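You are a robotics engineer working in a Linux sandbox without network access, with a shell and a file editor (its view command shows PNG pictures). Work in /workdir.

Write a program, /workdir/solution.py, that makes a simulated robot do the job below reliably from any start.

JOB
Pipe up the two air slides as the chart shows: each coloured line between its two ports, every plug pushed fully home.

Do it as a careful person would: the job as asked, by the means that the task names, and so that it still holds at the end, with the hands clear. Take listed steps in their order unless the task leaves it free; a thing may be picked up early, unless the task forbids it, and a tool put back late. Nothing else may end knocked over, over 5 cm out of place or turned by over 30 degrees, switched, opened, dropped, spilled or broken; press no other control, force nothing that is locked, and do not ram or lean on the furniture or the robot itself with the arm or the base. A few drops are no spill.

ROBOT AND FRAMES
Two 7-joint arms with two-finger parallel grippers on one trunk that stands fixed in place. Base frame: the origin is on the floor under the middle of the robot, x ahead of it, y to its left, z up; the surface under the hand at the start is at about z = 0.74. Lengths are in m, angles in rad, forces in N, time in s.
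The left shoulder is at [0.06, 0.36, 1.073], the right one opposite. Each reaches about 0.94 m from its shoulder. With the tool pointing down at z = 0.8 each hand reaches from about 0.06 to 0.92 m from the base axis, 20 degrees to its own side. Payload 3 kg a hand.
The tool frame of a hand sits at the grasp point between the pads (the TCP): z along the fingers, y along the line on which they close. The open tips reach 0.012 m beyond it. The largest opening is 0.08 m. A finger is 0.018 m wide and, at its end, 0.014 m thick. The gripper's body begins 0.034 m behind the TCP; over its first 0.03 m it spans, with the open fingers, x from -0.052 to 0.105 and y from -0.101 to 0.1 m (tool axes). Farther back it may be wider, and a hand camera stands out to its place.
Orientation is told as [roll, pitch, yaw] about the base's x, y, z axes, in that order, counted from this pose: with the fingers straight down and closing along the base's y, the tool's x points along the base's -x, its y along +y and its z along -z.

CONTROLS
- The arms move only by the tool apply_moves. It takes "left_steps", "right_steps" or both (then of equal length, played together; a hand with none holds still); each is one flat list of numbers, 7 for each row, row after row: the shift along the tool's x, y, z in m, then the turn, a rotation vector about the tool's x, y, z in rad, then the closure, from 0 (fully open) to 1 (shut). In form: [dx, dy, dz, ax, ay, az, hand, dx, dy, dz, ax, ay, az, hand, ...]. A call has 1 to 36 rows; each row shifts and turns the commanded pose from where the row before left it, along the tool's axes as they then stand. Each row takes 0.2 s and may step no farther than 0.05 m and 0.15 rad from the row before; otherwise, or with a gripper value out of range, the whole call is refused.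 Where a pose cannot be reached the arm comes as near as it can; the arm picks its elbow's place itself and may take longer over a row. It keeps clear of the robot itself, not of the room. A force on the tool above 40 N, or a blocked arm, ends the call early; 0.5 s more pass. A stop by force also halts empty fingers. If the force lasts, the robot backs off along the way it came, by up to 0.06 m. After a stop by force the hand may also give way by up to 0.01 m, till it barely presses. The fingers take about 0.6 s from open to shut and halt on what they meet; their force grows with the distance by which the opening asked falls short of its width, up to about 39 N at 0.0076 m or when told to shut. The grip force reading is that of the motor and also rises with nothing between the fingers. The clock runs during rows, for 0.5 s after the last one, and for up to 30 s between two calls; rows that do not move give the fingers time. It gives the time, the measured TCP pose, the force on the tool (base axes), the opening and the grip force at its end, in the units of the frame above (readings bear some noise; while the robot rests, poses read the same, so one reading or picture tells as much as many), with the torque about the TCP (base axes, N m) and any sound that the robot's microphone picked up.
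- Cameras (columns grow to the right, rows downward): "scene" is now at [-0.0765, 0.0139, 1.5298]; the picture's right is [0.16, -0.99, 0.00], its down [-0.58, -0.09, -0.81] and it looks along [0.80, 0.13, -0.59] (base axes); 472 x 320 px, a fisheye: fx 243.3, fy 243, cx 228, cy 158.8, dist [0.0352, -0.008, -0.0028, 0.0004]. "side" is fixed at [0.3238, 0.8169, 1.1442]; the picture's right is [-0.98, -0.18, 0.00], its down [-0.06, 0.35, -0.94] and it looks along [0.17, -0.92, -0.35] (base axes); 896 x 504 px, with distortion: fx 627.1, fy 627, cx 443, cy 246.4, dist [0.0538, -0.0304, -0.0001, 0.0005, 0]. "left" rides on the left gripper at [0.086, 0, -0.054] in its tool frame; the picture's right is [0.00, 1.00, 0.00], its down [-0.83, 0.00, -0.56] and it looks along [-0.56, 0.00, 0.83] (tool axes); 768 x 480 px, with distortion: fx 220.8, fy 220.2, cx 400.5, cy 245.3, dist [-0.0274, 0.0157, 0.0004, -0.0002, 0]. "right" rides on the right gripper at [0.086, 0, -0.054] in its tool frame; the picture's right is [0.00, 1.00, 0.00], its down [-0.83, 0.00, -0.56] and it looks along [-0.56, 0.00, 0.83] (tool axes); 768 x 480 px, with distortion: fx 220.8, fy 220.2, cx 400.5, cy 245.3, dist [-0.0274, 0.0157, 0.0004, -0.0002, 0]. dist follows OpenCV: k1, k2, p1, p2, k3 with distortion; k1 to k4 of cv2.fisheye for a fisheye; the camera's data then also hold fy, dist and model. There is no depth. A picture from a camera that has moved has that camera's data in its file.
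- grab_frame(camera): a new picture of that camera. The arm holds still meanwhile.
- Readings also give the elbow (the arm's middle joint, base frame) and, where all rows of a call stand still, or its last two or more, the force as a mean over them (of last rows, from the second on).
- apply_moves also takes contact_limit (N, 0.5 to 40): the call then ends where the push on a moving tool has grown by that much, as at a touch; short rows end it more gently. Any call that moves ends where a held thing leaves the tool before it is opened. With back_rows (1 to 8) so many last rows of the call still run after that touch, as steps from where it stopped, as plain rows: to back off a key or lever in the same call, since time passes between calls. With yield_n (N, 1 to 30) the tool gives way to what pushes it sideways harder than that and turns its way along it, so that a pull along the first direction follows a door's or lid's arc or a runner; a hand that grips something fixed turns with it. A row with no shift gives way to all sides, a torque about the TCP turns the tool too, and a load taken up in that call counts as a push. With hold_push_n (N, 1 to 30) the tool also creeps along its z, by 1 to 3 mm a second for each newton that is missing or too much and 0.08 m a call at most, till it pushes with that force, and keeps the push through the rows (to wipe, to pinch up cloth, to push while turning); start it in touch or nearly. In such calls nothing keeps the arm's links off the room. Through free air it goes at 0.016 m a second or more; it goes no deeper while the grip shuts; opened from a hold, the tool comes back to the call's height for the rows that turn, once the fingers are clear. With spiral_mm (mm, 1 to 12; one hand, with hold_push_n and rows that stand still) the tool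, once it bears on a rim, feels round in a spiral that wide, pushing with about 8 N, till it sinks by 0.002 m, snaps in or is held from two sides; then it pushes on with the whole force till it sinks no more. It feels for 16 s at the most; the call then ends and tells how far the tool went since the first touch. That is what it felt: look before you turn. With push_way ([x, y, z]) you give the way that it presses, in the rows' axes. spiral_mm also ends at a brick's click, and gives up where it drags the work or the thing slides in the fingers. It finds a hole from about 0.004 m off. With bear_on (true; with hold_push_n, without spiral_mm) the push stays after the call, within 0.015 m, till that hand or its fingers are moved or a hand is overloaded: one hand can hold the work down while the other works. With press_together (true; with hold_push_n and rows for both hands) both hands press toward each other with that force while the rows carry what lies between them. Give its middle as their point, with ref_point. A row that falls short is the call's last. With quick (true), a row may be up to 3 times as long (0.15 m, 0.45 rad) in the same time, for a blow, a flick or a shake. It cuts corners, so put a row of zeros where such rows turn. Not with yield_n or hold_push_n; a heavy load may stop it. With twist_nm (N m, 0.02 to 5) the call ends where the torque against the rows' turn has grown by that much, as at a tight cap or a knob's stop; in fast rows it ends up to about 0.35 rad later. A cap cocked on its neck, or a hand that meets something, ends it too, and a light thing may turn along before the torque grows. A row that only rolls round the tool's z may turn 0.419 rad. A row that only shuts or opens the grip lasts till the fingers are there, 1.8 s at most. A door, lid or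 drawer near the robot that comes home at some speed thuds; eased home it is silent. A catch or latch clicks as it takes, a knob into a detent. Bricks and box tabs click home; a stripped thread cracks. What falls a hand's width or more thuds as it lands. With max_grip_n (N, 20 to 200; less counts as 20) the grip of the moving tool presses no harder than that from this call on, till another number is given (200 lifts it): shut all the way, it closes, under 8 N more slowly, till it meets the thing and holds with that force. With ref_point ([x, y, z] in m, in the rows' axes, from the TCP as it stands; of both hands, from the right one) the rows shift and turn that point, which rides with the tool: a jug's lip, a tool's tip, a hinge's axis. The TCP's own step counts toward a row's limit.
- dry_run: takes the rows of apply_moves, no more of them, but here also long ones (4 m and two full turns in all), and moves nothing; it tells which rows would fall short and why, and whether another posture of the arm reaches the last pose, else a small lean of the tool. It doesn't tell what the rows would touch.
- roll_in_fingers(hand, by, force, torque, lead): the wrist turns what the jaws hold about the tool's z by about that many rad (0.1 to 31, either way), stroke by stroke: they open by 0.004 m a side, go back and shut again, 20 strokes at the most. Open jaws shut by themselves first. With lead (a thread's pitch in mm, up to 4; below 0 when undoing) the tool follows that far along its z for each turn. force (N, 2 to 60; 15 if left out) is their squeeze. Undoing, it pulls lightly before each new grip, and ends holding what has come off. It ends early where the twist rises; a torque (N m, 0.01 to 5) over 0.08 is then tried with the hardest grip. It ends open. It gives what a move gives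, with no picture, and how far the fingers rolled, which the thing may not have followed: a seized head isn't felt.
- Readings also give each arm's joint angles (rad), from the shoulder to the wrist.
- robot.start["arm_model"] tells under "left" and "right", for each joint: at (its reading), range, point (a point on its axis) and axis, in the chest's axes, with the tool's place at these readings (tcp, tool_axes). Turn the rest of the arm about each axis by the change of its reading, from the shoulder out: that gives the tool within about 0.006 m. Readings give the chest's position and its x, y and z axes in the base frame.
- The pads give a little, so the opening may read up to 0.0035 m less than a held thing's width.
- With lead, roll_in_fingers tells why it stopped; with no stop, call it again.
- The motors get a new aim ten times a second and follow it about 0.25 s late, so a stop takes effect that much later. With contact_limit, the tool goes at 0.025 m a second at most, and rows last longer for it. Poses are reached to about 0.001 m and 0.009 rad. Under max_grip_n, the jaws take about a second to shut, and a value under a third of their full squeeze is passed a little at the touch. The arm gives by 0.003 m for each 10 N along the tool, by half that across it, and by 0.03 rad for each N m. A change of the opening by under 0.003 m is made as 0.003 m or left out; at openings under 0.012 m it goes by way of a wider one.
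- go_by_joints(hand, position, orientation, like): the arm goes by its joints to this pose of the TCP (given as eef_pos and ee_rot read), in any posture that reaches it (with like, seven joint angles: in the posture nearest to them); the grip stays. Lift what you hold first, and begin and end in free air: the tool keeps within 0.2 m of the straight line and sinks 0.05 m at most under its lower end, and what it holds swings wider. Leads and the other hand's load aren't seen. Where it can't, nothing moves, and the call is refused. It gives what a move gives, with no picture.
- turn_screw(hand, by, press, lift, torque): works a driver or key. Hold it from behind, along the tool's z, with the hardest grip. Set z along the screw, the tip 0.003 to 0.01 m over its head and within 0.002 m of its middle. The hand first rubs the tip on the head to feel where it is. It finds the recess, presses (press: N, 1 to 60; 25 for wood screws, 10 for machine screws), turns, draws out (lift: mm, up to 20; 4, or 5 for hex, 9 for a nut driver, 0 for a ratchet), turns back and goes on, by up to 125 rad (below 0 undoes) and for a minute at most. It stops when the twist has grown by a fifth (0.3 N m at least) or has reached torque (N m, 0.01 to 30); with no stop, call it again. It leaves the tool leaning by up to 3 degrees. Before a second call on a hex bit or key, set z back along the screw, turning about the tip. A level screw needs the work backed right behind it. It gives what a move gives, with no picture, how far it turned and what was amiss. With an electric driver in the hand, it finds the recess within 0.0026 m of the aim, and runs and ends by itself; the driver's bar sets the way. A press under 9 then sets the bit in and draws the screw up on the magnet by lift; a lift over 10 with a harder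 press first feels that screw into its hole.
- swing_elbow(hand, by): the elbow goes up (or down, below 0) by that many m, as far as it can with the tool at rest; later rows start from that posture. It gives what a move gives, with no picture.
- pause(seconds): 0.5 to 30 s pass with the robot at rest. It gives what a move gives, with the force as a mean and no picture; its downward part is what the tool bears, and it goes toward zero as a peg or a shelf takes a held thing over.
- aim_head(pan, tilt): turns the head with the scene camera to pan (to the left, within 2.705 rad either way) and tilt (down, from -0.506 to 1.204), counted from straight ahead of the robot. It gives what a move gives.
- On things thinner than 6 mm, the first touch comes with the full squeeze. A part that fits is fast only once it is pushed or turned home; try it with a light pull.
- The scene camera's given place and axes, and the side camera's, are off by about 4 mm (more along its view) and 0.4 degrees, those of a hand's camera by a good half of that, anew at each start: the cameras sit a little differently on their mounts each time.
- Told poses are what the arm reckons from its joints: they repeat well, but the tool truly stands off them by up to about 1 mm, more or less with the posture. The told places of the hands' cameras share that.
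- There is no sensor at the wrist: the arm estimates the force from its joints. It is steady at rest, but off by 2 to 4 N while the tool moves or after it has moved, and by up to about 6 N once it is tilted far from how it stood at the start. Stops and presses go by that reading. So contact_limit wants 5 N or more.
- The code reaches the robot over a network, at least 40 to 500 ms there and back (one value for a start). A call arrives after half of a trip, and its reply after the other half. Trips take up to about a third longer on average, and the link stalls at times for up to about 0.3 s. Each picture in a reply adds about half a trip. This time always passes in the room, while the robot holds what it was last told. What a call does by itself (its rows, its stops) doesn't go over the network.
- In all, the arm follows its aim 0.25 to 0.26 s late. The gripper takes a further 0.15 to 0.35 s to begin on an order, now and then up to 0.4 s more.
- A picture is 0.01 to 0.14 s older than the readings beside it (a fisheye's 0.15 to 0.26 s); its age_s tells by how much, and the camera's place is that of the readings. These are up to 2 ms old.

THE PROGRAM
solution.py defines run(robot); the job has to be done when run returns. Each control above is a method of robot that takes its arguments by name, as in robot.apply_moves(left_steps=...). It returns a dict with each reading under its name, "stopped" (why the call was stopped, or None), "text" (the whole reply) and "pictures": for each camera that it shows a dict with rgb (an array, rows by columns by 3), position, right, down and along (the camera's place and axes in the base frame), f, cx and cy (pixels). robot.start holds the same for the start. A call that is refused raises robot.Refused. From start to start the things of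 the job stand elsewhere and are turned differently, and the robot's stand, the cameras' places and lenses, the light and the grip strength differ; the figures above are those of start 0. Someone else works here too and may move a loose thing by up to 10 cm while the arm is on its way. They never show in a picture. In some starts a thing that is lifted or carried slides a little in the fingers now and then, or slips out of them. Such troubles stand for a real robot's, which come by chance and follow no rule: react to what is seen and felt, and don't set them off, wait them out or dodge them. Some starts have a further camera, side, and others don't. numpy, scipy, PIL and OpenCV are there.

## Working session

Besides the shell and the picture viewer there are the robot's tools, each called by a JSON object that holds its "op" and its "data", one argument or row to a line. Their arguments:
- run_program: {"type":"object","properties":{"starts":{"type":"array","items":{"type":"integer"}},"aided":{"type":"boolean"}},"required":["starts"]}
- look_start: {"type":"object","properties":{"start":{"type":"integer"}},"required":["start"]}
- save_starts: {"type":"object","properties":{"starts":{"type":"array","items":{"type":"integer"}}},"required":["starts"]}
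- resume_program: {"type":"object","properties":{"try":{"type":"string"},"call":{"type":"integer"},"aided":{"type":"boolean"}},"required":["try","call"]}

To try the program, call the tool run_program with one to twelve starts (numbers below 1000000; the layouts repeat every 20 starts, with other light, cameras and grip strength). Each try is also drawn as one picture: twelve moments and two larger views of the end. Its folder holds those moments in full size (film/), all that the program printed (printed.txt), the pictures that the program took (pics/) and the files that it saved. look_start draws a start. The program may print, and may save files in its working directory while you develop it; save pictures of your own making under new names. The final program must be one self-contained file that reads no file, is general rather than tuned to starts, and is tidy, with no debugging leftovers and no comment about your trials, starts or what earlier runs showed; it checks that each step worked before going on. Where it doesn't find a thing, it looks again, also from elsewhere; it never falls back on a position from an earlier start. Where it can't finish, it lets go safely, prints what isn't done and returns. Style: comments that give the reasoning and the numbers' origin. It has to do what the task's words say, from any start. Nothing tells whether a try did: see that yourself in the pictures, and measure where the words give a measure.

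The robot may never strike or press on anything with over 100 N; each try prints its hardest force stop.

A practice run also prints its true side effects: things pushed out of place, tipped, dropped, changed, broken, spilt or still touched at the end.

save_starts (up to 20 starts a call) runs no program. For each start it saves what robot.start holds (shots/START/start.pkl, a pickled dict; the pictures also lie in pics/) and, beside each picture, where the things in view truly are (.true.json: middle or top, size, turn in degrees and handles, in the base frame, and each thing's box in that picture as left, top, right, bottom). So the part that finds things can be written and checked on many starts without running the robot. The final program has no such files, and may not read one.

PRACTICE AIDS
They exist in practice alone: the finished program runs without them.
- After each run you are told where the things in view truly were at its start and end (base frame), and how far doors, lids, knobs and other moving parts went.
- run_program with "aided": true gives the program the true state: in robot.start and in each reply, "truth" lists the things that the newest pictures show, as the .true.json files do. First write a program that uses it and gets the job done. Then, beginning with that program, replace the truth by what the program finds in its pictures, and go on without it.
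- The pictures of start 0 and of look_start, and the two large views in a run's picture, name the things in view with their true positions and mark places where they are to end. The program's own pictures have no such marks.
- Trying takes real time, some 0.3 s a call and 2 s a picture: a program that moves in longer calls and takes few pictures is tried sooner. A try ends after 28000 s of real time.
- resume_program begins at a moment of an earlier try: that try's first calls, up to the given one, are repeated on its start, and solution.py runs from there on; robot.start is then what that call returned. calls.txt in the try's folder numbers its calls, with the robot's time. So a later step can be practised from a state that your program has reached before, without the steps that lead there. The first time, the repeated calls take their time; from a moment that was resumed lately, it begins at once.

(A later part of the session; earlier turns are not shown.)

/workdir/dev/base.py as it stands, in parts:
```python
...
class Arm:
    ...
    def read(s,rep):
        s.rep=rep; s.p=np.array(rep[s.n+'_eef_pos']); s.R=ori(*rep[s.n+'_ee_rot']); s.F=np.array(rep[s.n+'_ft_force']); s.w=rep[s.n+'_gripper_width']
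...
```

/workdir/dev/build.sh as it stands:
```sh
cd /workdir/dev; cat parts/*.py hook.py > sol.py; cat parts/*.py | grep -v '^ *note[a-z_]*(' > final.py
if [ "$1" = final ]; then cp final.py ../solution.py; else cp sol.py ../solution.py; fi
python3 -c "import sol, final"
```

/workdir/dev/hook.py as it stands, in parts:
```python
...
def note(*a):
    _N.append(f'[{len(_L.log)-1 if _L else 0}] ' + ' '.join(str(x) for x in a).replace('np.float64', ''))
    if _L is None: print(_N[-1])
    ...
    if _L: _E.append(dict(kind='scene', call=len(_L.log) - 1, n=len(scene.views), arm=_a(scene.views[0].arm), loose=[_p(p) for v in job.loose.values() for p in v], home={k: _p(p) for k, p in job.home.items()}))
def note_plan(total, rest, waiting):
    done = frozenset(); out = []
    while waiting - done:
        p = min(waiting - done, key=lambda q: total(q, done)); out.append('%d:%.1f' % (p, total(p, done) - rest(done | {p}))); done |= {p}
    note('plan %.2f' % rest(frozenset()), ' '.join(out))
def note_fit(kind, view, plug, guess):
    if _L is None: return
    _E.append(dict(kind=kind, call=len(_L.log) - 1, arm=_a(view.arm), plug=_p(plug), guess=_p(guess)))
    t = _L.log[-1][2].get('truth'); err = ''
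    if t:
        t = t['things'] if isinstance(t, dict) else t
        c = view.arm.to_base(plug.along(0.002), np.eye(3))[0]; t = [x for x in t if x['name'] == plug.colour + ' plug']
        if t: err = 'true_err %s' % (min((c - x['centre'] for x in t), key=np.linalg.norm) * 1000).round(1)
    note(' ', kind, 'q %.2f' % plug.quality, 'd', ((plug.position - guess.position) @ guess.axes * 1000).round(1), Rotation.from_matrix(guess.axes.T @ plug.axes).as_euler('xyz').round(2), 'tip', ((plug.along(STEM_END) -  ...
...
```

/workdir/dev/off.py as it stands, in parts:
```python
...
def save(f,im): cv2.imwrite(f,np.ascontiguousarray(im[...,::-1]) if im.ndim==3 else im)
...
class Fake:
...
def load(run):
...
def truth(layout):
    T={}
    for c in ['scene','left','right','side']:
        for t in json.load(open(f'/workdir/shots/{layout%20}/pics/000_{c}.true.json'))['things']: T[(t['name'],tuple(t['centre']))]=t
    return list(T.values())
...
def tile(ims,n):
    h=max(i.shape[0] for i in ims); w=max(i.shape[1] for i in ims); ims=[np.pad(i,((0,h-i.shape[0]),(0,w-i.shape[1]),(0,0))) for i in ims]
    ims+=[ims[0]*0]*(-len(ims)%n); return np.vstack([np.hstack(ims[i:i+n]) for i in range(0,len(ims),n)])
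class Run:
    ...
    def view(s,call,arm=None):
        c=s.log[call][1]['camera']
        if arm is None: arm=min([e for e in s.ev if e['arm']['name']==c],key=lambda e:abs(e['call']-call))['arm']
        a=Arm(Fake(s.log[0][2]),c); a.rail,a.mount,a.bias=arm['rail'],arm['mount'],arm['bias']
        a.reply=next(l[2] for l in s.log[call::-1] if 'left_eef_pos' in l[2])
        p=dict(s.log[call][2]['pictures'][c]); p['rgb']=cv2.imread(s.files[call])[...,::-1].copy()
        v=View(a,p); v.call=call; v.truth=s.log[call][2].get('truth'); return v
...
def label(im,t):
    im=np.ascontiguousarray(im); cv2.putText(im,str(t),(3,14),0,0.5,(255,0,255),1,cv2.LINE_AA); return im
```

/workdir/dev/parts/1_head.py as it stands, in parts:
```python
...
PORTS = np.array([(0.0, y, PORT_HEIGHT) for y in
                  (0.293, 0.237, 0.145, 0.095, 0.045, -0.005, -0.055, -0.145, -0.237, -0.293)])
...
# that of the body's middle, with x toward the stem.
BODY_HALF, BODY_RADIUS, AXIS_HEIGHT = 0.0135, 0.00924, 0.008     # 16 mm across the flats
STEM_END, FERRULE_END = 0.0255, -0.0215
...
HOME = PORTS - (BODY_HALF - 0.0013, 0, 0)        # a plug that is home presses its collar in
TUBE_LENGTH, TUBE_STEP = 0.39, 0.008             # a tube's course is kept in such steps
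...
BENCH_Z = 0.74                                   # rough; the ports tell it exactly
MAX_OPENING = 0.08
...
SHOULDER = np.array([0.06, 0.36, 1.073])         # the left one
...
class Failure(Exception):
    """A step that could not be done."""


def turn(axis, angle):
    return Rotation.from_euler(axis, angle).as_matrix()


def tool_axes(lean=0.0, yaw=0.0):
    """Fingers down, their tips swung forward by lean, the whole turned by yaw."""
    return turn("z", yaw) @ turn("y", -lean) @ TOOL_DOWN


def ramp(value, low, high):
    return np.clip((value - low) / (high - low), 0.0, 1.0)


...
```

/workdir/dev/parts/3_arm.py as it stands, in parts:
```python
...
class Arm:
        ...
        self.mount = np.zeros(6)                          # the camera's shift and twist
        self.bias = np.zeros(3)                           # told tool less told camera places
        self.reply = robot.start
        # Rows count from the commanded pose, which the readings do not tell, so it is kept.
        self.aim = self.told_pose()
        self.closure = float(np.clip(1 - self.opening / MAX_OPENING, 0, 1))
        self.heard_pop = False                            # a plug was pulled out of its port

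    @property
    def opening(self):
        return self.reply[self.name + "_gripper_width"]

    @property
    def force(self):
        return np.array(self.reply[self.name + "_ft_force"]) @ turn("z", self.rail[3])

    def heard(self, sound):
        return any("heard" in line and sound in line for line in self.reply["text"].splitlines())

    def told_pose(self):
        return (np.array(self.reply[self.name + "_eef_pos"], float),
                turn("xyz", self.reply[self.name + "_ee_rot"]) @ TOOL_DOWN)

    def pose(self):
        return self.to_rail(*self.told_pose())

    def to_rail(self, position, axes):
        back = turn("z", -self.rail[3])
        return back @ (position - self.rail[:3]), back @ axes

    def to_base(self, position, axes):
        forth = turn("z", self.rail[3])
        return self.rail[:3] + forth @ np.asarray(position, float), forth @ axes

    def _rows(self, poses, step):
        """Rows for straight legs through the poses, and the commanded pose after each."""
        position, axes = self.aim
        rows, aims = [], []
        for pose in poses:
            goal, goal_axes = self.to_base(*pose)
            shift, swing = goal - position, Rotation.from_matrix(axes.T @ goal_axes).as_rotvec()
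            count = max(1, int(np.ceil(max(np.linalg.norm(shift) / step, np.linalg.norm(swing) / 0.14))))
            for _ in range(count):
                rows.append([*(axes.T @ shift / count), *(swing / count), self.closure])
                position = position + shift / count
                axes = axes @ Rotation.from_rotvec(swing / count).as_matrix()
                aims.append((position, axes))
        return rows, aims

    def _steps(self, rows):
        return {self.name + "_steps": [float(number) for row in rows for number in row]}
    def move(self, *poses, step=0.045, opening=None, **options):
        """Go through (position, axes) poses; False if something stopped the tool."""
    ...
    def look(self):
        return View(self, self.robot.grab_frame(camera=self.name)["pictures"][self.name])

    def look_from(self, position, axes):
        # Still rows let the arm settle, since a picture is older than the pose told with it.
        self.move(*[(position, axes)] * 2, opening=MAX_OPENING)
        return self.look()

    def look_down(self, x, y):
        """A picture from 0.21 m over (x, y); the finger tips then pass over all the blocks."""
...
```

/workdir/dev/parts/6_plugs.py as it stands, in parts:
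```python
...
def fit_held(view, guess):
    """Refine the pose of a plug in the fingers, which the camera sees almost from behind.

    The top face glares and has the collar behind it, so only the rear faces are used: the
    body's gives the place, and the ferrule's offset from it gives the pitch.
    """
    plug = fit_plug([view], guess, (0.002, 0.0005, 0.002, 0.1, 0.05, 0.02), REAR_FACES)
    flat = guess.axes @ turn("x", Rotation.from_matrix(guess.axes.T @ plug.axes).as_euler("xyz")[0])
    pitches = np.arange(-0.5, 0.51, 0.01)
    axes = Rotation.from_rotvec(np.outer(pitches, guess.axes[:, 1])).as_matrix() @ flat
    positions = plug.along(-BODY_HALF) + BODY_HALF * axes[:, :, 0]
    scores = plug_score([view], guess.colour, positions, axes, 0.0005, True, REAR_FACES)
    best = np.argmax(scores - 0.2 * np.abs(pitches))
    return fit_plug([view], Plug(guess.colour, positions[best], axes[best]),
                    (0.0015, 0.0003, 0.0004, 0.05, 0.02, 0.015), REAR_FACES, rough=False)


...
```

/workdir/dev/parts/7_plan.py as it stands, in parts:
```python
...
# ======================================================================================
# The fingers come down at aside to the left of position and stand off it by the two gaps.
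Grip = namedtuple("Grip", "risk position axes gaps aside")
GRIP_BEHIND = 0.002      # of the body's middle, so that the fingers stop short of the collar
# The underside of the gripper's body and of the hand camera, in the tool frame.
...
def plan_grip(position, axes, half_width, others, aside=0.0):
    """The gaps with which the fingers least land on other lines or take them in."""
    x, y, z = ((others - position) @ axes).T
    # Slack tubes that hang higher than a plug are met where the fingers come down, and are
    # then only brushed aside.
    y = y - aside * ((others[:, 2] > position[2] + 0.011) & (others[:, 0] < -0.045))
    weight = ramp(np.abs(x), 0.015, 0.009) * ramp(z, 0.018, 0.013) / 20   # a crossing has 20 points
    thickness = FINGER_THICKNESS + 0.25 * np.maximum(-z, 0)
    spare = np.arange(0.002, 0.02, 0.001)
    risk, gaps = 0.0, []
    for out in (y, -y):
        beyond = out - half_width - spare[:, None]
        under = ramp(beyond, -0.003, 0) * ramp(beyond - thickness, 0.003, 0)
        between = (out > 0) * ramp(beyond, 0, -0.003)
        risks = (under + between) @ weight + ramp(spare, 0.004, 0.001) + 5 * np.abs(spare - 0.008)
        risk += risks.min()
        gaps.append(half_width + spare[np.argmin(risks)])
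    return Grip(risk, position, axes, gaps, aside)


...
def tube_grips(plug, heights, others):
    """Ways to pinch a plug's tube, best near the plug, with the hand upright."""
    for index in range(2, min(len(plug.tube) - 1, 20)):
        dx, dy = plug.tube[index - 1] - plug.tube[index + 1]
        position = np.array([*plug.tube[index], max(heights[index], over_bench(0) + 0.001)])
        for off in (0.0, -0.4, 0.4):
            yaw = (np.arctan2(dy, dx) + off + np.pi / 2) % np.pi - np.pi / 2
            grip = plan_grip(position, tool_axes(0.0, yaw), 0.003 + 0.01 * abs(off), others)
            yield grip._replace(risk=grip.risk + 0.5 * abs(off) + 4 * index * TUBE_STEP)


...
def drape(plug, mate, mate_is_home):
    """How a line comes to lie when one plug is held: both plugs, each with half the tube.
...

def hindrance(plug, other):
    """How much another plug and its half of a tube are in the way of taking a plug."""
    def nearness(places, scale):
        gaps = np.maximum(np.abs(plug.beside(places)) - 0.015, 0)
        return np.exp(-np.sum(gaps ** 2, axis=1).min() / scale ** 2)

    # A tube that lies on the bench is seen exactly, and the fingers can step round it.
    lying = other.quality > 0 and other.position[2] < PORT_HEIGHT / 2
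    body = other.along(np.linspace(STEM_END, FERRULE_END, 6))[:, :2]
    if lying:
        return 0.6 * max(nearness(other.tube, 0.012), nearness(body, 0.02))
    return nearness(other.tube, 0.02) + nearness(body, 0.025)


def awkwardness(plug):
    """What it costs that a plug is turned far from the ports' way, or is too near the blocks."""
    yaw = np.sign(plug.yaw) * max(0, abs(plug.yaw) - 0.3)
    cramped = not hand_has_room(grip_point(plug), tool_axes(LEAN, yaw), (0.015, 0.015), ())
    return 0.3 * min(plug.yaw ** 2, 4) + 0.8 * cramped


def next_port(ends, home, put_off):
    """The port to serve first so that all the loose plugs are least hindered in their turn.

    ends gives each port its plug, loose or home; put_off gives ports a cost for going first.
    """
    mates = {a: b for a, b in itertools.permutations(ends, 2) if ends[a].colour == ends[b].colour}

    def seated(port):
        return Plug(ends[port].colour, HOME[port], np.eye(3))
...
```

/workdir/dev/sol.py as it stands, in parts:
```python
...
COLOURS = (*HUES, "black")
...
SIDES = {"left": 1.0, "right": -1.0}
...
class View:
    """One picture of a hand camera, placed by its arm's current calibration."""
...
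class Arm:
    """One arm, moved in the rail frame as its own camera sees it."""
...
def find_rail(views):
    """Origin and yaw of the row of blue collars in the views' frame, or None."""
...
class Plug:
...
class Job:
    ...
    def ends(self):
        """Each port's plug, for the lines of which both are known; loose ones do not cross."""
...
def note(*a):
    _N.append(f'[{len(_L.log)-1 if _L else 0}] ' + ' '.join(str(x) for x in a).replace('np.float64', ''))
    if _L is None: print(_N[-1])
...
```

```bash
cd /workdir/dev; python3 - <<'E'
from off import *
r=Run('008_start14')
for i in range(905,950):
    n,kw,x=r.log[i]
    if n=='apply_moves': print(i,x['left_eef_pos'],x['left_ft_force'],x['left_gripper_width'],(x['stopped'] or '')[70:200])
cs=[c for c in r.calls if 905<=c<=950]; print(cs)
ims=[label(cv2.resize(r.view(c).rgb[::-1,::-1],None,fx=0.7,fy=0.7),c) for c in (cs[0],cs[1],cs[2],cs[5],cs[6],cs[7])]
save('a.png',tile(ims,3))
E
```

```text
906 [0.5416, -0.036, 0.8426] [0.5, -1.4, -1.6] 0.0336 
907 [0.5634, -0.038, 0.7931] [0.1, 0.1, -1.9] 0.0336 
908 [0.5717, -0.0387, 0.7747] [1.4, -0.3, -2.3] 0.0336 
910 [0.5783, -0.0394, 0.7607] [0.7, 0.5, -1.9] 0.0334 
911 [0.5796, -0.0394, 0.7562] [1.5, 1.9, -2.2] 0.0334 
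912 [0.5801, -0.0374, 0.7563] [1.0, 1.2, -2.3] 0.0332 
913 [0.5802, -0.0373, 0.7565] [0.5, 3.0, -1.9] 0.0172 
914 [0.5552, -0.0332, 0.811] [7.8, 1.0, -11.0] 0.0172 
915 [0.5838, -0.2661, 0.8118] [-1.0, 38.8, -6.2] 0.0172 
916 [0.5814, -0.2716, 0.801] [1.7, 0.8, -2.0] 0.0172 
918 [0.5892, -0.2712, 0.7836] [1.3, 1.7, -1.7] 0.0172 
920 [0.5934, -0.2705, 0.784] [0.7, -0.2, -2.9] 0.0172 
921 [0.6025, -0.2738, 0.7837] [-4.5, 1.5, 0.6] 0.0172 
923 [0.5855, -0.2725, 0.7825] [1.2, 1.9, -1.8] 0.0172 
924 [0.5803, -0.2803, 0.8112] [5.1, 1.3, -4.0] 0.0172 
926 [0.5888, -0.2808, 0.7926] [1.4, 4.4, -2.7] 0.0172 
928 [0.5899, -0.2813, 0.7934] [4.7, 4.4, -2.5] 0.0172  as was asked; the commanded pose now lies on the row's line, as far along as the tool got
929 [0.5759, -0.2826, 0.8105] [2.3, 4.3, -2.7] 0.0172 
931 [0.5839, -0.2831, 0.7937] [0.5, 2.0, 0.2] 0.0172 
933 [0.5882, -0.283, 0.7928] [2.3, 4.5, -2.0] 0.0172 
934 [0.6065, -0.2829, 0.7949] [-9.3, 1.9, -1.8] 0.0172 
935 [0.6065, -0.2828, 0.7949] [-7.2, -0.4, -2.0] 0.0172 
936 [0.6065, -0.2827, 0.795] [-5.8, -4.3, -2.8] 0.0172 
937 [0.6062, -0.2835, 0.7948] [-0.9, -1.7, -2.0] 0.0288 
938 [0.5899, -0.2792, 0.8497] [2.0, 2.6, -2.0] 0.0294 
939 [0.5494, -0.0138, 0.8735] [4.7, -16.1, -8.2] 0.0768 
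941 [0.5452, -0.0021, 0.8684] [4.2, -14.2, -9.3] 0.0694 t 57 N (the readings are from after the stop); the commanded pose is now the measured one
943 [0.5415, 0.0049, 0.8652] [5.2, -19.5, -7.9] 0.0702 t 48 N (the readings are from after the stop); the commanded pose is now the measured one
945 [0.5432, 0.1073, 0.8678] [3.5, -18.1, -6.0] 0.0702 t 51 N (the readings are from after the stop); the commanded pose is now the measured one
947 [0.5433, 0.1114, 0.8675] [3.3, -15.7, -6.6] 0.0684 t 46 N (the readings are from after the stop); the commanded pose is now the measured one
949 [0.5274, 0.1884, 0.9498] [4.7, -16.9, -12.1] 0.071 t 62 N (the readings are from after the stop); the commanded pose is now the measured one
[909, 917, 919, 922, 925, 927, 930, 932, 940, 942, 944, 946, 948]
```

View /workdir/dev/a.png

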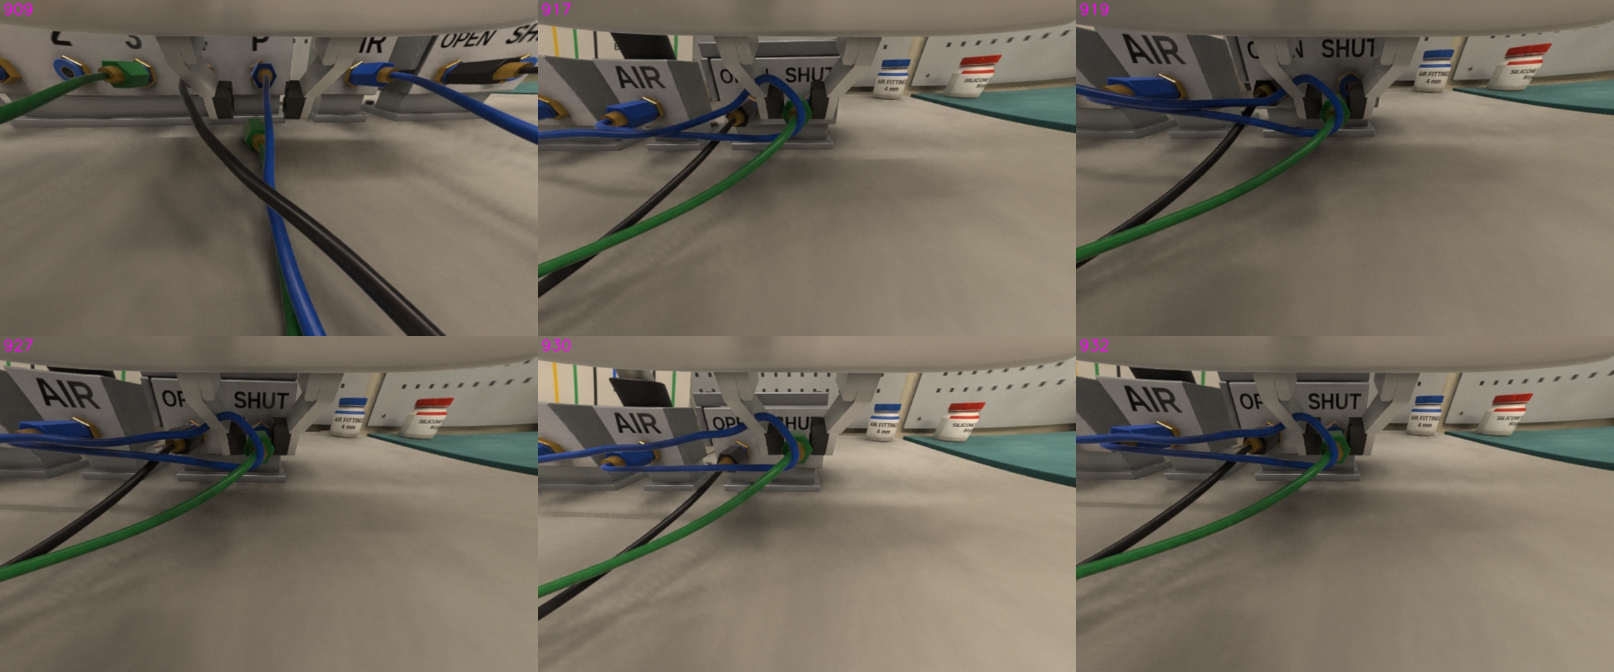

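```bash
cd /workdir/dev; cat t12.py; time python3 t12.py '008_start[0-5]' | tail -8
```

```text
from off import *
import sys
E=[];ims=[];G=[]
for run in sorted(glob.glob('../runs/'+sys.argv[1])):
    r=Run(run.split('/')[-1]); run=run.split('/')[-1].replace('_start',':')[1:]
    for e in r.ev:
        if e['kind']=='held':
            v=r.view(e['call'],e['arm']); g=P(e['guess']); c=v.arm.to_base(g.along(0.002),np.eye(3))[0]
            t=min([t for t in v.truth if t['name']==g.colour+' plug'],key=lambda t:np.linalg.norm(c-t['centre']))
            G.append(np.r_[(c-t['centre'])*1000,np.degrees(np.arcsin(g.axes[2,0]))-t['tilt']+90])
            p=fit_held(v,g); c=v.arm.to_base(p.along(0.002),np.eye(3))[0]
            e=np.r_[(c-t['centre'])*1000,np.degrees(np.arcsin(p.axes[2,0]))-t['tilt']+90,(np.degrees(p.yaw)-t['yaw'])%180-90,t['tilt']-90]; E.append(e)
            if abs(e[3])>3 or abs(e[4])>2.5 or abs(e[5])>3 or np.abs(G[-1][:3]).max()>3: ims.append(label(draw_plug(v,p,3,36),f'{run}:{v.call} {e[3:].round().astype(int)}')); cv2.putText(ims[-1],f'{G[-1][:3].round().astype(int)} {v.opening}',(3,210),0,0.5,(255,0,255),1,cv2.LINE_AA)
E=np.array(E); G=np.array(G); mad=lambda E:(1.48*np.median(abs(E-np.median(E,0)),0)).round(1)
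print(len(E),np.median(E,0).round(1),mad(E),E.std(0).round(1),(abs(E[:,3])>3).sum(),'guess',np.median(G,0).round(1),mad(G))
save('a.png',tile(ims[:28],7))
81 [ 1.1 -0.3  0.5  1.5 -0.4  0. ] [1.1 0.7 0.6 0.8 0.7 0. ] [1.8 0.9 0.8 1.6 0.7 0.7] 5 guess [-0.2 -0.1 -0.2 -0.1] [0.8 0.6 0.8 0.3]
real	0m7.530s
user	0m7.275s
sys	0m0.212s
```

```bash
cd /workdir/dev; cp parts/1_head.py /tmp/h.py; for fe in 0.0225 0.0235; do sed -i "s/^STEM_END, FERRULE_END = 0.0255, .*/STEM_END, FERRULE_END = 0.0255, -$fe/" parts/1_head.py; sh build.sh; echo $fe; python3 t12.py '008_start[0-5]'; done; cp /tmp/h.py parts/1_head.py; sh build.sh;  python3 t12.py '008_start[0-5]'
```

```text
0.0225
81 [ 1.7 -0.3 -0.  -0.  -0.4  0. ] [1.  0.7 0.7 0.5 0.7 0. ] [1.6 0.9 0.8 1.  0.8 0.7] 2 guess [-0.2 -0.1 -0.2 -0.1] [0.8 0.6 0.8 0.3]
0.0235
81 [ 2.2 -0.3 -0.6 -1.3 -0.4  0. ] [1.  0.7 0.8 0.7 0.8 0. ] [1.7 0.9 0.8 1.5 0.8 0.7] 1 guess [-0.2 -0.1 -0.2 -0.1] [0.8 0.6 0.8 0.3]
81 [ 1.1 -0.3  0.5  1.5 -0.4  0. ] [1.1 0.7 0.6 0.8 0.7 0. ] [1.8 0.9 0.8 1.6 0.7 0.7] 5 guess [-0.2 -0.1 -0.2 -0.1] [0.8 0.6 0.8 0.3]
```

View /workdir/dev/a.png

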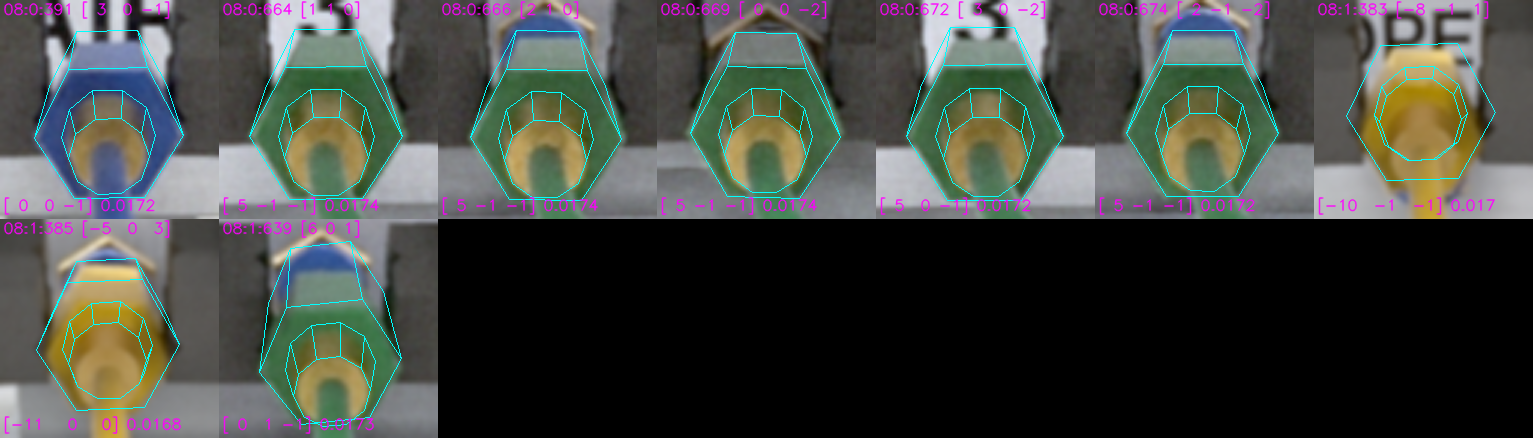

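```bash
cd /workdir/dev; sed -i "s/^STEM_END, FERRULE_END = 0.0255, .*/STEM_END, FERRULE_END = 0.0255, -0.0223/; s/0.0135, 0.00924, 0.008     # 16 mm across the flats/0.0135, 0.00905, 0.008/; s/^FERRULE_RADII = .*/FERRULE_RADII = (0.0045, 0.0057)/" parts/1_head.py; sed -i 's/(0.002, 0.0005, 0.002, 0.1, 0.05, 0.02), REAR_FACES/(0.004, 0.0005, 0.003, 0.1, 0.05, 0.02), REAR_FACES/' parts/6_plugs.py; sh build.sh; python3 t12.py '008_start*'; python3 t12.py '007_start*'
```

```text
132 [-0.  -0.1  0.4  0.  -0.2  0. ] [0.9 0.6 0.6 0.7 0.7 0. ] [1.3 0.8 0.8 1.3 0.8 0.8] 5 guess [ 0.1 -0.  -0.1 -0.1] [0.9 0.6 0.6 0.3]
80 [-1.5 -0.4  0.  -0.3 -0.4  0. ] [0.7 0.7 0.5 0.9 0.7 0. ] [1.4 1.4 0.9 1.2 0.7 0.9] 2 guess [-0.5 -0.4 -1.4 -0. ] [0.7 0.6 0.5 0.2]
```

```bash
cd /workdir/dev; python3 - <<'E'
import re
p='parts/7_plan.py'; s=open(p).read()
s=s.replace('''# The fingers come down at aside to the left of position and stand off it by the two gaps.
Grip = namedtuple("Grip", "risk position axes gaps aside")''','''# The fingers come down at aside to the left of position and stand off it by the two gaps.
# A grip is clean if no other line comes between them.
Grip = namedtuple("Grip", "risk position axes gaps aside clean")''')
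s=s.replace('''    risk, gaps = 0.0, []
''','''    risk, strays, gaps = 0.0, 0.0, []
''')
s=s.replace('''        risks = (under + between) @ weight + ramp(spare, 0.004, 0.001) + 5 * np.abs(spare - 0.008)
        risk += risks.min()
        gaps.append(half_width + spare[np.argmin(risks)])
    return Grip(risk, position, axes, gaps, aside)''','''        risks = (under + 2 * between) @ weight + ramp(spare, 0.004, 0.001) + 5 * np.abs(spare - 0.008)
        best = np.argmin(risks)
        risk, strays = risk + risks[best], strays + between[best] @ weight
        gaps.append(half_width + spare[best])
    return Grip(risk, position, axes, gaps, aside, strays < 0.2)''')
s=s.replace('''        for off in (0.0, -0.4, 0.4):
            yaw = (np.arctan2(dy, dx) + off + np.pi / 2) % np.pi - np.pi / 2
            grip = plan_grip(position, tool_axes(0.0, yaw), 0.003 + 0.01 * abs(off), others)
            yield grip._replace(risk=grip.risk + 0.5 * abs(off) + 4 * index * TUBE_STEP)''','''        for off, aside in itertools.product((0.0, -0.4, 0.4), (0.0, -0.03, 0.03)):
            yaw = (np.arctan2(dy, dx) + off + np.pi / 2) % np.pi - np.pi / 2
            grip = plan_grip(position, tool_axes(0.0, yaw), 0.003 + 0.01 * abs(off), others, aside)
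            yield grip._replace(risk=grip.risk + 0.5 * abs(off) + 6 * abs(aside) + 4 * index * TUBE_STEP)''')
s=s[:s.index('def next_port(')]+'''# Where the hand goes and how far it turns, and how the line's two plugs then lie.
Spot = namedtuple("Spot", "cost place swing plug mate")


class Plan:
    """What it costs to take each loose plug once certain ports have been served.

    ends gives each port its plug, loose or home.
    """

    def __init__(self, ends, home):
        self.ends, self.home = ends, frozenset(home)
        self.waiting = frozenset(ends) - self.home
        self.mates = {a: b for a, b in itertools.permutations(ends, 2) if ends[a].colour == ends[b].colour}
        self._foreseen, self._share, self._rest = map(lru_cache(None), (self._foreseen, self._share, self._rest))

    def _foreseen(self, port, moved, mate_moved):
        mate = self.mates[port]
        plug, other = (Plug(self.ends[end].colour, HOME[end], np.eye(3)) if seated else self.ends[end]
                       for end, seated in ((port, moved), (mate, mate_moved)))
        if moved:
            return drape(plug, other, mate_moved or mate in self.home)[0]
        return drape(other, plug, port in self.home)[1] if mate_moved else plug

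    def _share(self, port, turned, other, moved, mate_moved):
        plug, obstacle = self._foreseen(port, False, turned), self._foreseen(other, moved, mate_moved)
        if other == port:
            return awkwardness(plug)
        seated = moved or other in self.home
        # A finished line that spans most of its length is pulled out by a hand that works there.
        low, high = sorted(PORTS[[other, self.mates[other]], 1])
        finished = seated and (mate_moved or self.mates[other] in self.home)
        taut = finished and high - low > 0.75 * TUBE_LENGTH and low < PORTS[port, 1] < high
        loops = other == self.mates[port] and not seated and passes(plug, PORTS[port, 1], obstacle)
        return hindrance(plug, obstacle) + 0.5 * taut + 1.0 * loops

    def cost(self, port, done=()):
        return sum(self._share(port, self.mates[port] in done, other, other in done, self.mates[other] in done)
                   for other in self.ends)

    def _from(self, port, done):
        return self.cost(port, done) + self._rest(done | {port})

    def _rest(self, done):
        return min((self._from(port, done) for port in self.waiting - done), default=0.0)

    def order(self, put_off):
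        """The cheapest order of the ports; put_off gives each a cost for going first."""
        order = [min(self.waiting, key=lambda port: self._from(port, frozenset()) + put_off(port))]
        while len(order) < len(self.waiting):
            done = frozenset(order)
            order.append(min(self.waiting - done, key=lambda port: self._from(port, done)))
        note('plan', ' '.join('%d:%.1f' % (port, self.cost(port, order[:i])) for i, port in enumerate(order)))
        return order

    def total(self, order):
        return sum(self.cost(port, order[:index]) for index, port in enumerate(order) if port in self.waiting)

    def to_move_aside(self, order):
        """The ports whose plugs the first step would cover or cramp, and that can lie better."""
        for index, port in enumerate(order[1:], 1):
            if (self.cost(port, order[:index]) > 0.55 and self.cost(port, order[:1]) > self.cost(port) + 0.25
                    and self.free_spot(order, port, self.ends[port].position[:2], 0.16).cost
                    < self.total(order) - self.cost(port) - 0.1):
                yield port

    def free_spot(self, order, port, hold, farthest):
        """Where to take the point at which a line is held, for its plug to lie free in its turn."""
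        plug, mate = self.ends[port], self.mates[port]
        lead = plug.position[:2] - hold
        length = np.linalg.norm(lead)
        heading = np.arctan2(lead[1], lead[0]) if length > 0.02 else plug.yaw
        spots = []
        for back in itertools.product(np.linspace(-farthest, farthest, 9), np.linspace(-farthest, farthest, 17)):
            place, way, yaw = hold - back, np.linalg.norm(back), 0.0
            if length > 0.055:      # on so much tube the plug no longer turns with the hand but trails
                trail = np.arctan2(back[1], back[0])
                yaw = trail + 2 * np.arctan(np.tan((heading - trail) / 2) * np.exp(-way / length))
            laid = Plug(plug.colour, np.r_[place, AXIS_HEIGHT] + length * turn("z", yaw)[:, 0], turn("z", yaw))
            span = np.linalg.norm(place - self.ends[mate].position[:2]) + length
            # At 0.13 m from the ports the hand has room to turn; a tube cannot push its plug.
            cost = (0.6 * way + 40 * (laid.position[0] + 0.13) ** 2 + 2 * (length > 0.055 and lead @ back < 0)
                    + 5 * ramp(span, 0.75 * TUBE_LENGTH, TUBE_LENGTH) + passes(plug, laid.position[1], self.ends[mate]))
            spots.append(Spot(cost, place, (yaw - heading + np.pi) % (2 * np.pi) - np.pi, laid, None))
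        best = Spot(np.inf, *[None] * 4)
        for spot in sorted(spots, key=lambda spot: spot.cost)[:70]:
            # Let go, the plug swings halfway to where its tube wants it.
            wanted = drape(self.ends[mate], spot.plug, False)[1].yaw
            laid = Plug(plug.colour, spot.plug.position, turn("z", (spot.plug.yaw + wanted) / 2))
            laid, other = drape(laid, self.ends[mate], mate in self.home)
            then = Plan({**self.ends, port: laid, mate: other}, self.home)
            cost = spot.cost + then.total(order) + 0.3 * then.cost(port)
            if cost < best.cost:
                best = spot._replace(cost=cost, plug=laid, mate=other)
        note('spot', port, hold, round(length, 3), best.place, round(best.swing, 2), round(best.cost, 2), 'was', round(self.total(order), 2))
        return best
'''
s=s.replace('''def hindrance(plug, other):''','''def passes(plug, y, mate):
    """Whether a plug on its way to y passes over its mate, which winds a loop into the tube."""
    return (plug.position[1] - mate.position[1]) * (y - mate.position[1]) < 0


def hindrance(plug, other):''')
open(p,'w').write(s)

p='parts/3_arm.py'; s=open(p).read()
s=s[:s.index('    @property\n    def twisted')]+'''    @property
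    def flipped(self):
        """Whether the wrist has rolled over, as it may where it passes through straight."""
        return abs(self.reply[self.name + "_joint angles"][4]) > np.pi / 2

    @property
    def twisted(self):
        """Whether the posture is a dead end: the elbow drifts sideways from move to move."""
        return self.flipped or abs(self.reply[self.name + "_joint angles"][2]) > 0.8

    def untwist(self):
        position, _ = self.told_pose()
        swing = float(-np.arctan2(*(position - SHOULDER * (1, self.side, 1))[1::-1]))
        note('untwist', self.name, position, self.reply[self.name + "_joint angles"])
        with contextlib.suppress(self.robot.Refused):
            self.reply = self.robot.go_by_joints(hand=self.name, position=position.tolist(),
                                                 orientation=[0.0, 0.0, 0.0],
                                                 like=[swing, 0.2, 0.0, 2.2, 0.0, 0.8, swing])
            self.aim = self.told_pose()
        note('untwisted', self.reply[self.name + "_joint angles"])

    def park(self):
        """Up and out to its own side, clear of the other arm, and with the elbow upright."""
        (x, y, _), axes = self.pose()
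        # A flipped wrist only gets up there by leaning back further.
        self.move(((min(x, -0.13), y, 0.23), axes @ turn("y", -0.25 * self.flipped)))
        rest = np.array([0.53, self.rail[1] + 0.56 * self.side, BENCH_Z + 0.23])
        for attempt in range(3):
            if attempt or self.flipped:
                self.untwist()
            if self.move(self.to_rail(rest, tool_axes())) and not self.twisted:
                return
        if np.linalg.norm(self.told_pose()[0] - rest) > 0.05:
            raise Stuck(f"the {self.name} arm cannot get out of the way")
'''
s=s.replace('''        self.move(*[(position, axes)] * 2, opening=MAX_OPENING)
        return self.look()''','''        self.move(*[(position, axes)] * 2, opening=MAX_OPENING)
        if self.reply["stopped"] and np.linalg.norm(self.force) > 12:
            raise Stuck(f"the {self.name} hand is caught")
        return self.look()''')
open(p,'w').write(s)
p='parts/1_head.py'; s=open(p).read()
s=s.replace('''    """A step that could not be done."""
''','''    """A step that did not work, and may be tried again."""


class Stuck(Exception):
    """The job cannot safely go on."""
''')
open(p,'w').write(s)
p='hook.py'; s=open(p).read()
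s=s[:s.index('def note_plan')]+s[s.index('def note_fit'):]
open(p,'w').write(s)
E
sh build.sh; cat > t16.py <<'E'
"""simulate the planner on the 20 true layouts"""
from off import *
import time,sys
sol.note=lambda *a:None
CH='yellow red red yellow green black blue blue black green'.split()
def layout(L):
    T=truth(L); pl=[t for t in T if t['name'].endswith('plug')]
    ch=[t for t in T if 'chart' in t['name']]
    if not ch or len(pl)<10: return None
    x=round((ch[0]['centre'][0]-0.24-0.02)/0.05)*0.05+0.02
    return x,pl
for L in range(20):
    T=truth(L); print(L,len([t for t in T if t['name'].endswith('plug')]),[t['centre'] for t in T if 'chart' in t['name']])
E
python3 t16.py
```

```text
0 10 [[0.864, 0.017, 0.873]]
1 10 [[0.85, 0.091, 0.873]]
2 10 []
3 10 [[0.875, 0.031, 0.873]]
4 10 []
5 10 [[0.943, -0.046, 0.873]]
6 10 [[0.949, 0.003, 0.873]]
7 10 []
8 10 [[0.881, -0.078, 0.873]]
9 10 [[0.876, -0.034, 0.873]]
10 10 []
11 10 []
12 10 []
13 10 []
14 10 []
15 10 []
16 10 []
17 10 []
18 10 [[0.897, 0.004, 0.873]]
19 10 []
```

```bash
cd /workdir/dev; cat > t16.py <<'E'
"""simulate the planner on the 20 true layouts"""
from off import *
import time,sys,os
sol.note=lambda *a:None
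CH='yellow red red yellow green black blue blue black green'.split()
def layout(L):
    st=pickle.load(open(f'/workdir/shots/{L}/start.pkl','rb')); arms=[Arm(Fake(st),n) for n in SIDES]
    rail=find_rail([View(a,st['pictures'][a.name]) for a in arms])
    if rail is None: return None,None
    o=np.round((rail[0]-(0.02,0.01))/0.05)*0.05+(0.02,0.01)
    pl=[Plug(t['name'].split()[0],np.r_[t['centre'][:2]-o,AXIS_HEIGHT],turn('z',np.radians(t['yaw']+90)),1.0) for t in truth(L) if t['name'].endswith('plug')]
    ends={}
    for c in COLOURS:
        a,b=sorted([p for p in pl if p.colour==c],key=lambda p:-p.position[1]); da,db=drape(a,b,True); a.tube,b.tube=da.tube,db.tube
        i,j=[k for k in range(10) if CH[k]==c]; ends[i],ends[j]=a,b
    return o,ends
if not os.path.exists('lay.pkl'): pickle.dump([layout(L) for L in range(20)],open('lay.pkl','wb'))
for L,(o,ends) in enumerate(pickle.load(open('lay.pkl','rb'))):
    if ends is None or (len(sys.argv)>1 and str(L) not in sys.argv[1:]): continue
    home=set(); out=[]; t=time.time(); n=Counter()
    while len(home)<10:
        pl=Plan(ends,home); order=pl.order(lambda p:0); q=next((q for q in pl.to_move_aside(order) if n[q]<2),None)
        if q is not None:
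            s=pl.free_spot(order,q,ends[q].position[:2],0.16); out.append('[%d:%.1f (%.2f,%.2f)->(%.2f,%.2f)]'%(q,pl.cost(q),*ends[q].position[:2],*s.place)); n[q]+=1
            ends=dict(ends); ends[q],ends[pl.mates[q]]=s.plug,s.mate
        else:
            q=order[0]; c=pl.cost(q); out.append('%d'%q+(':%.1f'%c if c>0.25 else '')); m=pl.mates[q]; ends=dict(ends); ends[q],ends[m]=drape(Plug(CH[q],HOME[q],np.eye(3)),ends[m],m in home); home.add(q)
    print(L,o,' '.join(out),'%ds'%(time.time()-t))
E
python3 t16.py
```

```text
0 [ 0.62 -0.04] 1 2 9 7 6 5:0.3 8:0.8 4:0.6 3 0:1.1 1s
1 [ 0.62 -0.04] 7 [9:0.1 (-0.08,-0.03)->(-0.20,-0.01)] 6 4 5 8:0.5 9 3 0:0.3 1 2:1.5 3s
2 [0.77 0.06] 2 7 6 4 [9:0.2 (-0.11,-0.01)->(-0.19,-0.01)] 5 8:0.5 9 3 1 0:0.3 1s
3 [0.62 0.06] 4 7 [9:0.0 (-0.04,-0.05)->(-0.08,-0.07)] 5 8:0.4 9 6:1.2 3 0 1 2:1.1 6s
4 [ 0.67 -0.04] 1 2 [9:0.2 (-0.05,-0.04)->(-0.21,-0.02)] 4 [0:0.1 (-0.03,0.36)->(-0.11,0.36)] 7 3 0:0.3 6 5 8:1.3 9 3s
5 [0.72 0.06] 1 0 2 [5:0.2 (-0.09,-0.23)->(-0.21,-0.17)] 8 [4:0.0 (-0.10,0.06)->(-0.14,0.08)] 9 6 5 7 4:0.6 3:1.1 5s
6 [ 0.72 -0.09] 7 [5:0.0 (-0.08,-0.24)->(-0.16,-0.24)] 9 1 2:0.4 6 5 8:0.8 4:1.3 [0:0.0 (-0.06,0.36)->(-0.10,0.34)] 3:0.4 0:0.3 3s
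7 [0.57 0.11] 6 7 4 [9:0.4 (-0.06,-0.00)->(-0.18,-0.00)] 5 8:1.3 9 3:0.7 1 2 0 3s
8 [ 0.62 -0.04] 2 0 [9:0.1 (-0.08,-0.03)->(-0.20,-0.01)] 7 6 4 3 5 8:0.6 9 1:0.6 3s
9 [0.62 0.01] [9:0.2 (-0.06,0.02)->(-0.14,0.04)] 7 6 [9:0.0 (-0.14,0.04)->(-0.18,-0.00)] [5:0.1 (-0.12,-0.22)->(-0.12,-0.20)] 4 8 5:0.3 9:0.3 [1:0.1 (-0.07,0.17)->(-0.07,0.19)] 2 0 3:0.3 1 8s
10 [0.72 0.01] [3:0.6 (-0.18,0.16)->(-0.18,0.10)] 2 [4:0.0 (-0.08,0.04)->(-0.12,0.04)] 9:0.4 7 6 0 1 3:0.3 5 8:0.6 4:0.6 6s
11 [ 0.72 -0.04] 7 6 4 [9:0.3 (-0.10,-0.01)->(-0.18,-0.01)] 5:0.9 8:1.3 9:0.3 [3:0.7 (-0.18,0.17)->(-0.14,0.07)] 2 3 0:0.3 1 3s
12 [ 0.67 -0.09] 6 7 9 5 8:0.5 4:1.3 [1:0.0 (-0.15,0.18)->(-0.11,0.20)] 2 [3:0.1 (-0.05,0.25)->(-0.13,0.09)] 1 0 3 3s
13 [0.67 0.01] [1:0.0 (-0.07,0.18)->(-0.11,0.20)] 2 0 4 7 5 8:0.6 9:0.5 6:1.6 3:0.5 1 4s
14 [0.62 0.01] [3:0.0 (-0.09,0.29)->(-0.09,0.19)] 0 [7:0.1 (-0.04,-0.09)->(-0.12,-0.11)] [9:0.6 (-0.04,-0.05)->(-0.20,-0.01)] 6:0.5 7 1 4 3 [5:0.1 (-0.10,-0.22)->(-0.14,-0.20)] 8 2:0.8 5:0.4 9 8s
15 [0.72 0.01] [5:0.0 (-0.06,-0.23)->(-0.06,-0.13)] 8 [4:0.0 (-0.09,0.07)->(-0.13,0.05)] 9 5:0.3 6 7 4:0.6 2 3 1 0:0.3 6s
16 [0.67 0.01] 2 [9:0.1 (-0.09,-0.04)->(-0.21,-0.02)] 6 7 4 3 1 0:0.3 [8:0.0 (-0.03,-0.32)->(-0.11,-0.32)] 5 8:0.5 9 3s
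17 [0.62 0.06] 2 8 [9:0.1 (-0.08,-0.04)->(-0.20,-0.00)] 6 4 [7:0.8 (-0.15,-0.14)->(-0.11,-0.30)] 3 1 0:0.3 5 7 9 3s
18 [0.67 0.06] 2 0 [9:0.0 (-0.07,-0.05)->(-0.19,-0.01)] 6 7 4 5 8:1.3 9 3:0.3 1:0.3 2s
19 [0.72 0.06] 4 0 7 [9:0.0 (-0.07,-0.03)->(-0.19,-0.01)] 3:0.7 2 1 6 5 8:0.5 9 1s
```

```bash
cd /workdir/dev; cat > t17.py <<'E'
from off import *
import sys
CH='yellow red red yellow green black blue blue black green'.split()
lay=pickle.load(open('lay.pkl','rb'))
def go(L,seq,q):
    o,ends=lay[L]; home=set()
    for p in seq:
        pl=Plan(ends,home); m=pl.mates[p]; ends=dict(ends); ends[p],ends[m]=drape(Plug(CH[p],HOME[p],np.eye(3)),ends[m],m in home); home.add(p)
    pl=Plan(ends,home); order=pl.order(lambda p:0); print({k:(p.position[:2].round(2),round(p.yaw,1)) for k,p in ends.items() if k not in home})
    s=pl.free_spot(order,q,ends[q].position[:2],0.16); t=Plan({**ends,q:s.plug,pl.mates[q]:s.mate},home); print(pl.cost(q),s.plug.yaw,s.mate.yaw,[(p,round(t.cost(p,order[:i]),2)) for i,p in enumerate(order)])
go(0,[1,2,9,7,6,5,8,4],0); go(18,[2,0,6,7,4],8); go(13,[2,0,4],6)
E
python3 t17.py | sed 's/array//g; s/np.float64//g'
```

```text
[0] plan 3:0.0 0:1.1
{0: (([-0.06,  0.38]), 0.1), 3: (([-0.05,  0.3 ]), 0.1)}
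[0] spot 0 [-0.055  0.382] 0.0 [-0.095  0.362] -0.09 0.75 was 1.16
1.002289656744061 0.16516405877694673 -0.03839283167639588 [(3, (0.05)), (0, (0.32))]
[0] plan 5:0.0 8:1.3 9:2.2 3:0.3 1:0.3
{3: (([-0.12,  0.23]), -0.3), 1: (([-0.06,  0.19]), 0.2), 9: (([-0.07, -0.05]), -0.3), 5: (([-0.08, -0.26]), -0.2), 8: (([-0.09, -0.34]), -0.2)}
[0] spot 8 [-0.094 -0.338] 0.0 [-0.094 -0.318] 0.19 3.7 was 4.16
1.0110609972502993 -0.1996231434247278 0.003324808726012795 [(5, (0.03)), (8, (0.45)), (9, (2.24)), (3, (0.29)), (1, (0.31))]
[0] plan 7:0.1 5:0.0 8:0.6 9:0.5 6:1.6 3:0.4 1:0.9
{3: (([-0.05,  0.25]), -0.2), 1: (([-0.07,  0.18]), 0.1), 9: (([-0.06, -0.05]), -0.3), 6: (([-0.15, -0.01]), 0.2), 7: (([-0.13, -0.09]), 0.2), 5: (([-0.14, -0.24]), -0.2), 8: (([-0.16, -0.32]), -0.2)}
[0] spot 6 [-0.148 -0.008] 0.0 [-0.108  0.092] -0.24 3.96 was 4.07
1.0851145210736033 0.3711950624010193 -0.24398183123462883 [(7, (0.07)), (5, (0.02)), (8, (0.6)), (9, (0.45)), (6, (1.33)), (3, (0.42)), (1, (0.91))]
```

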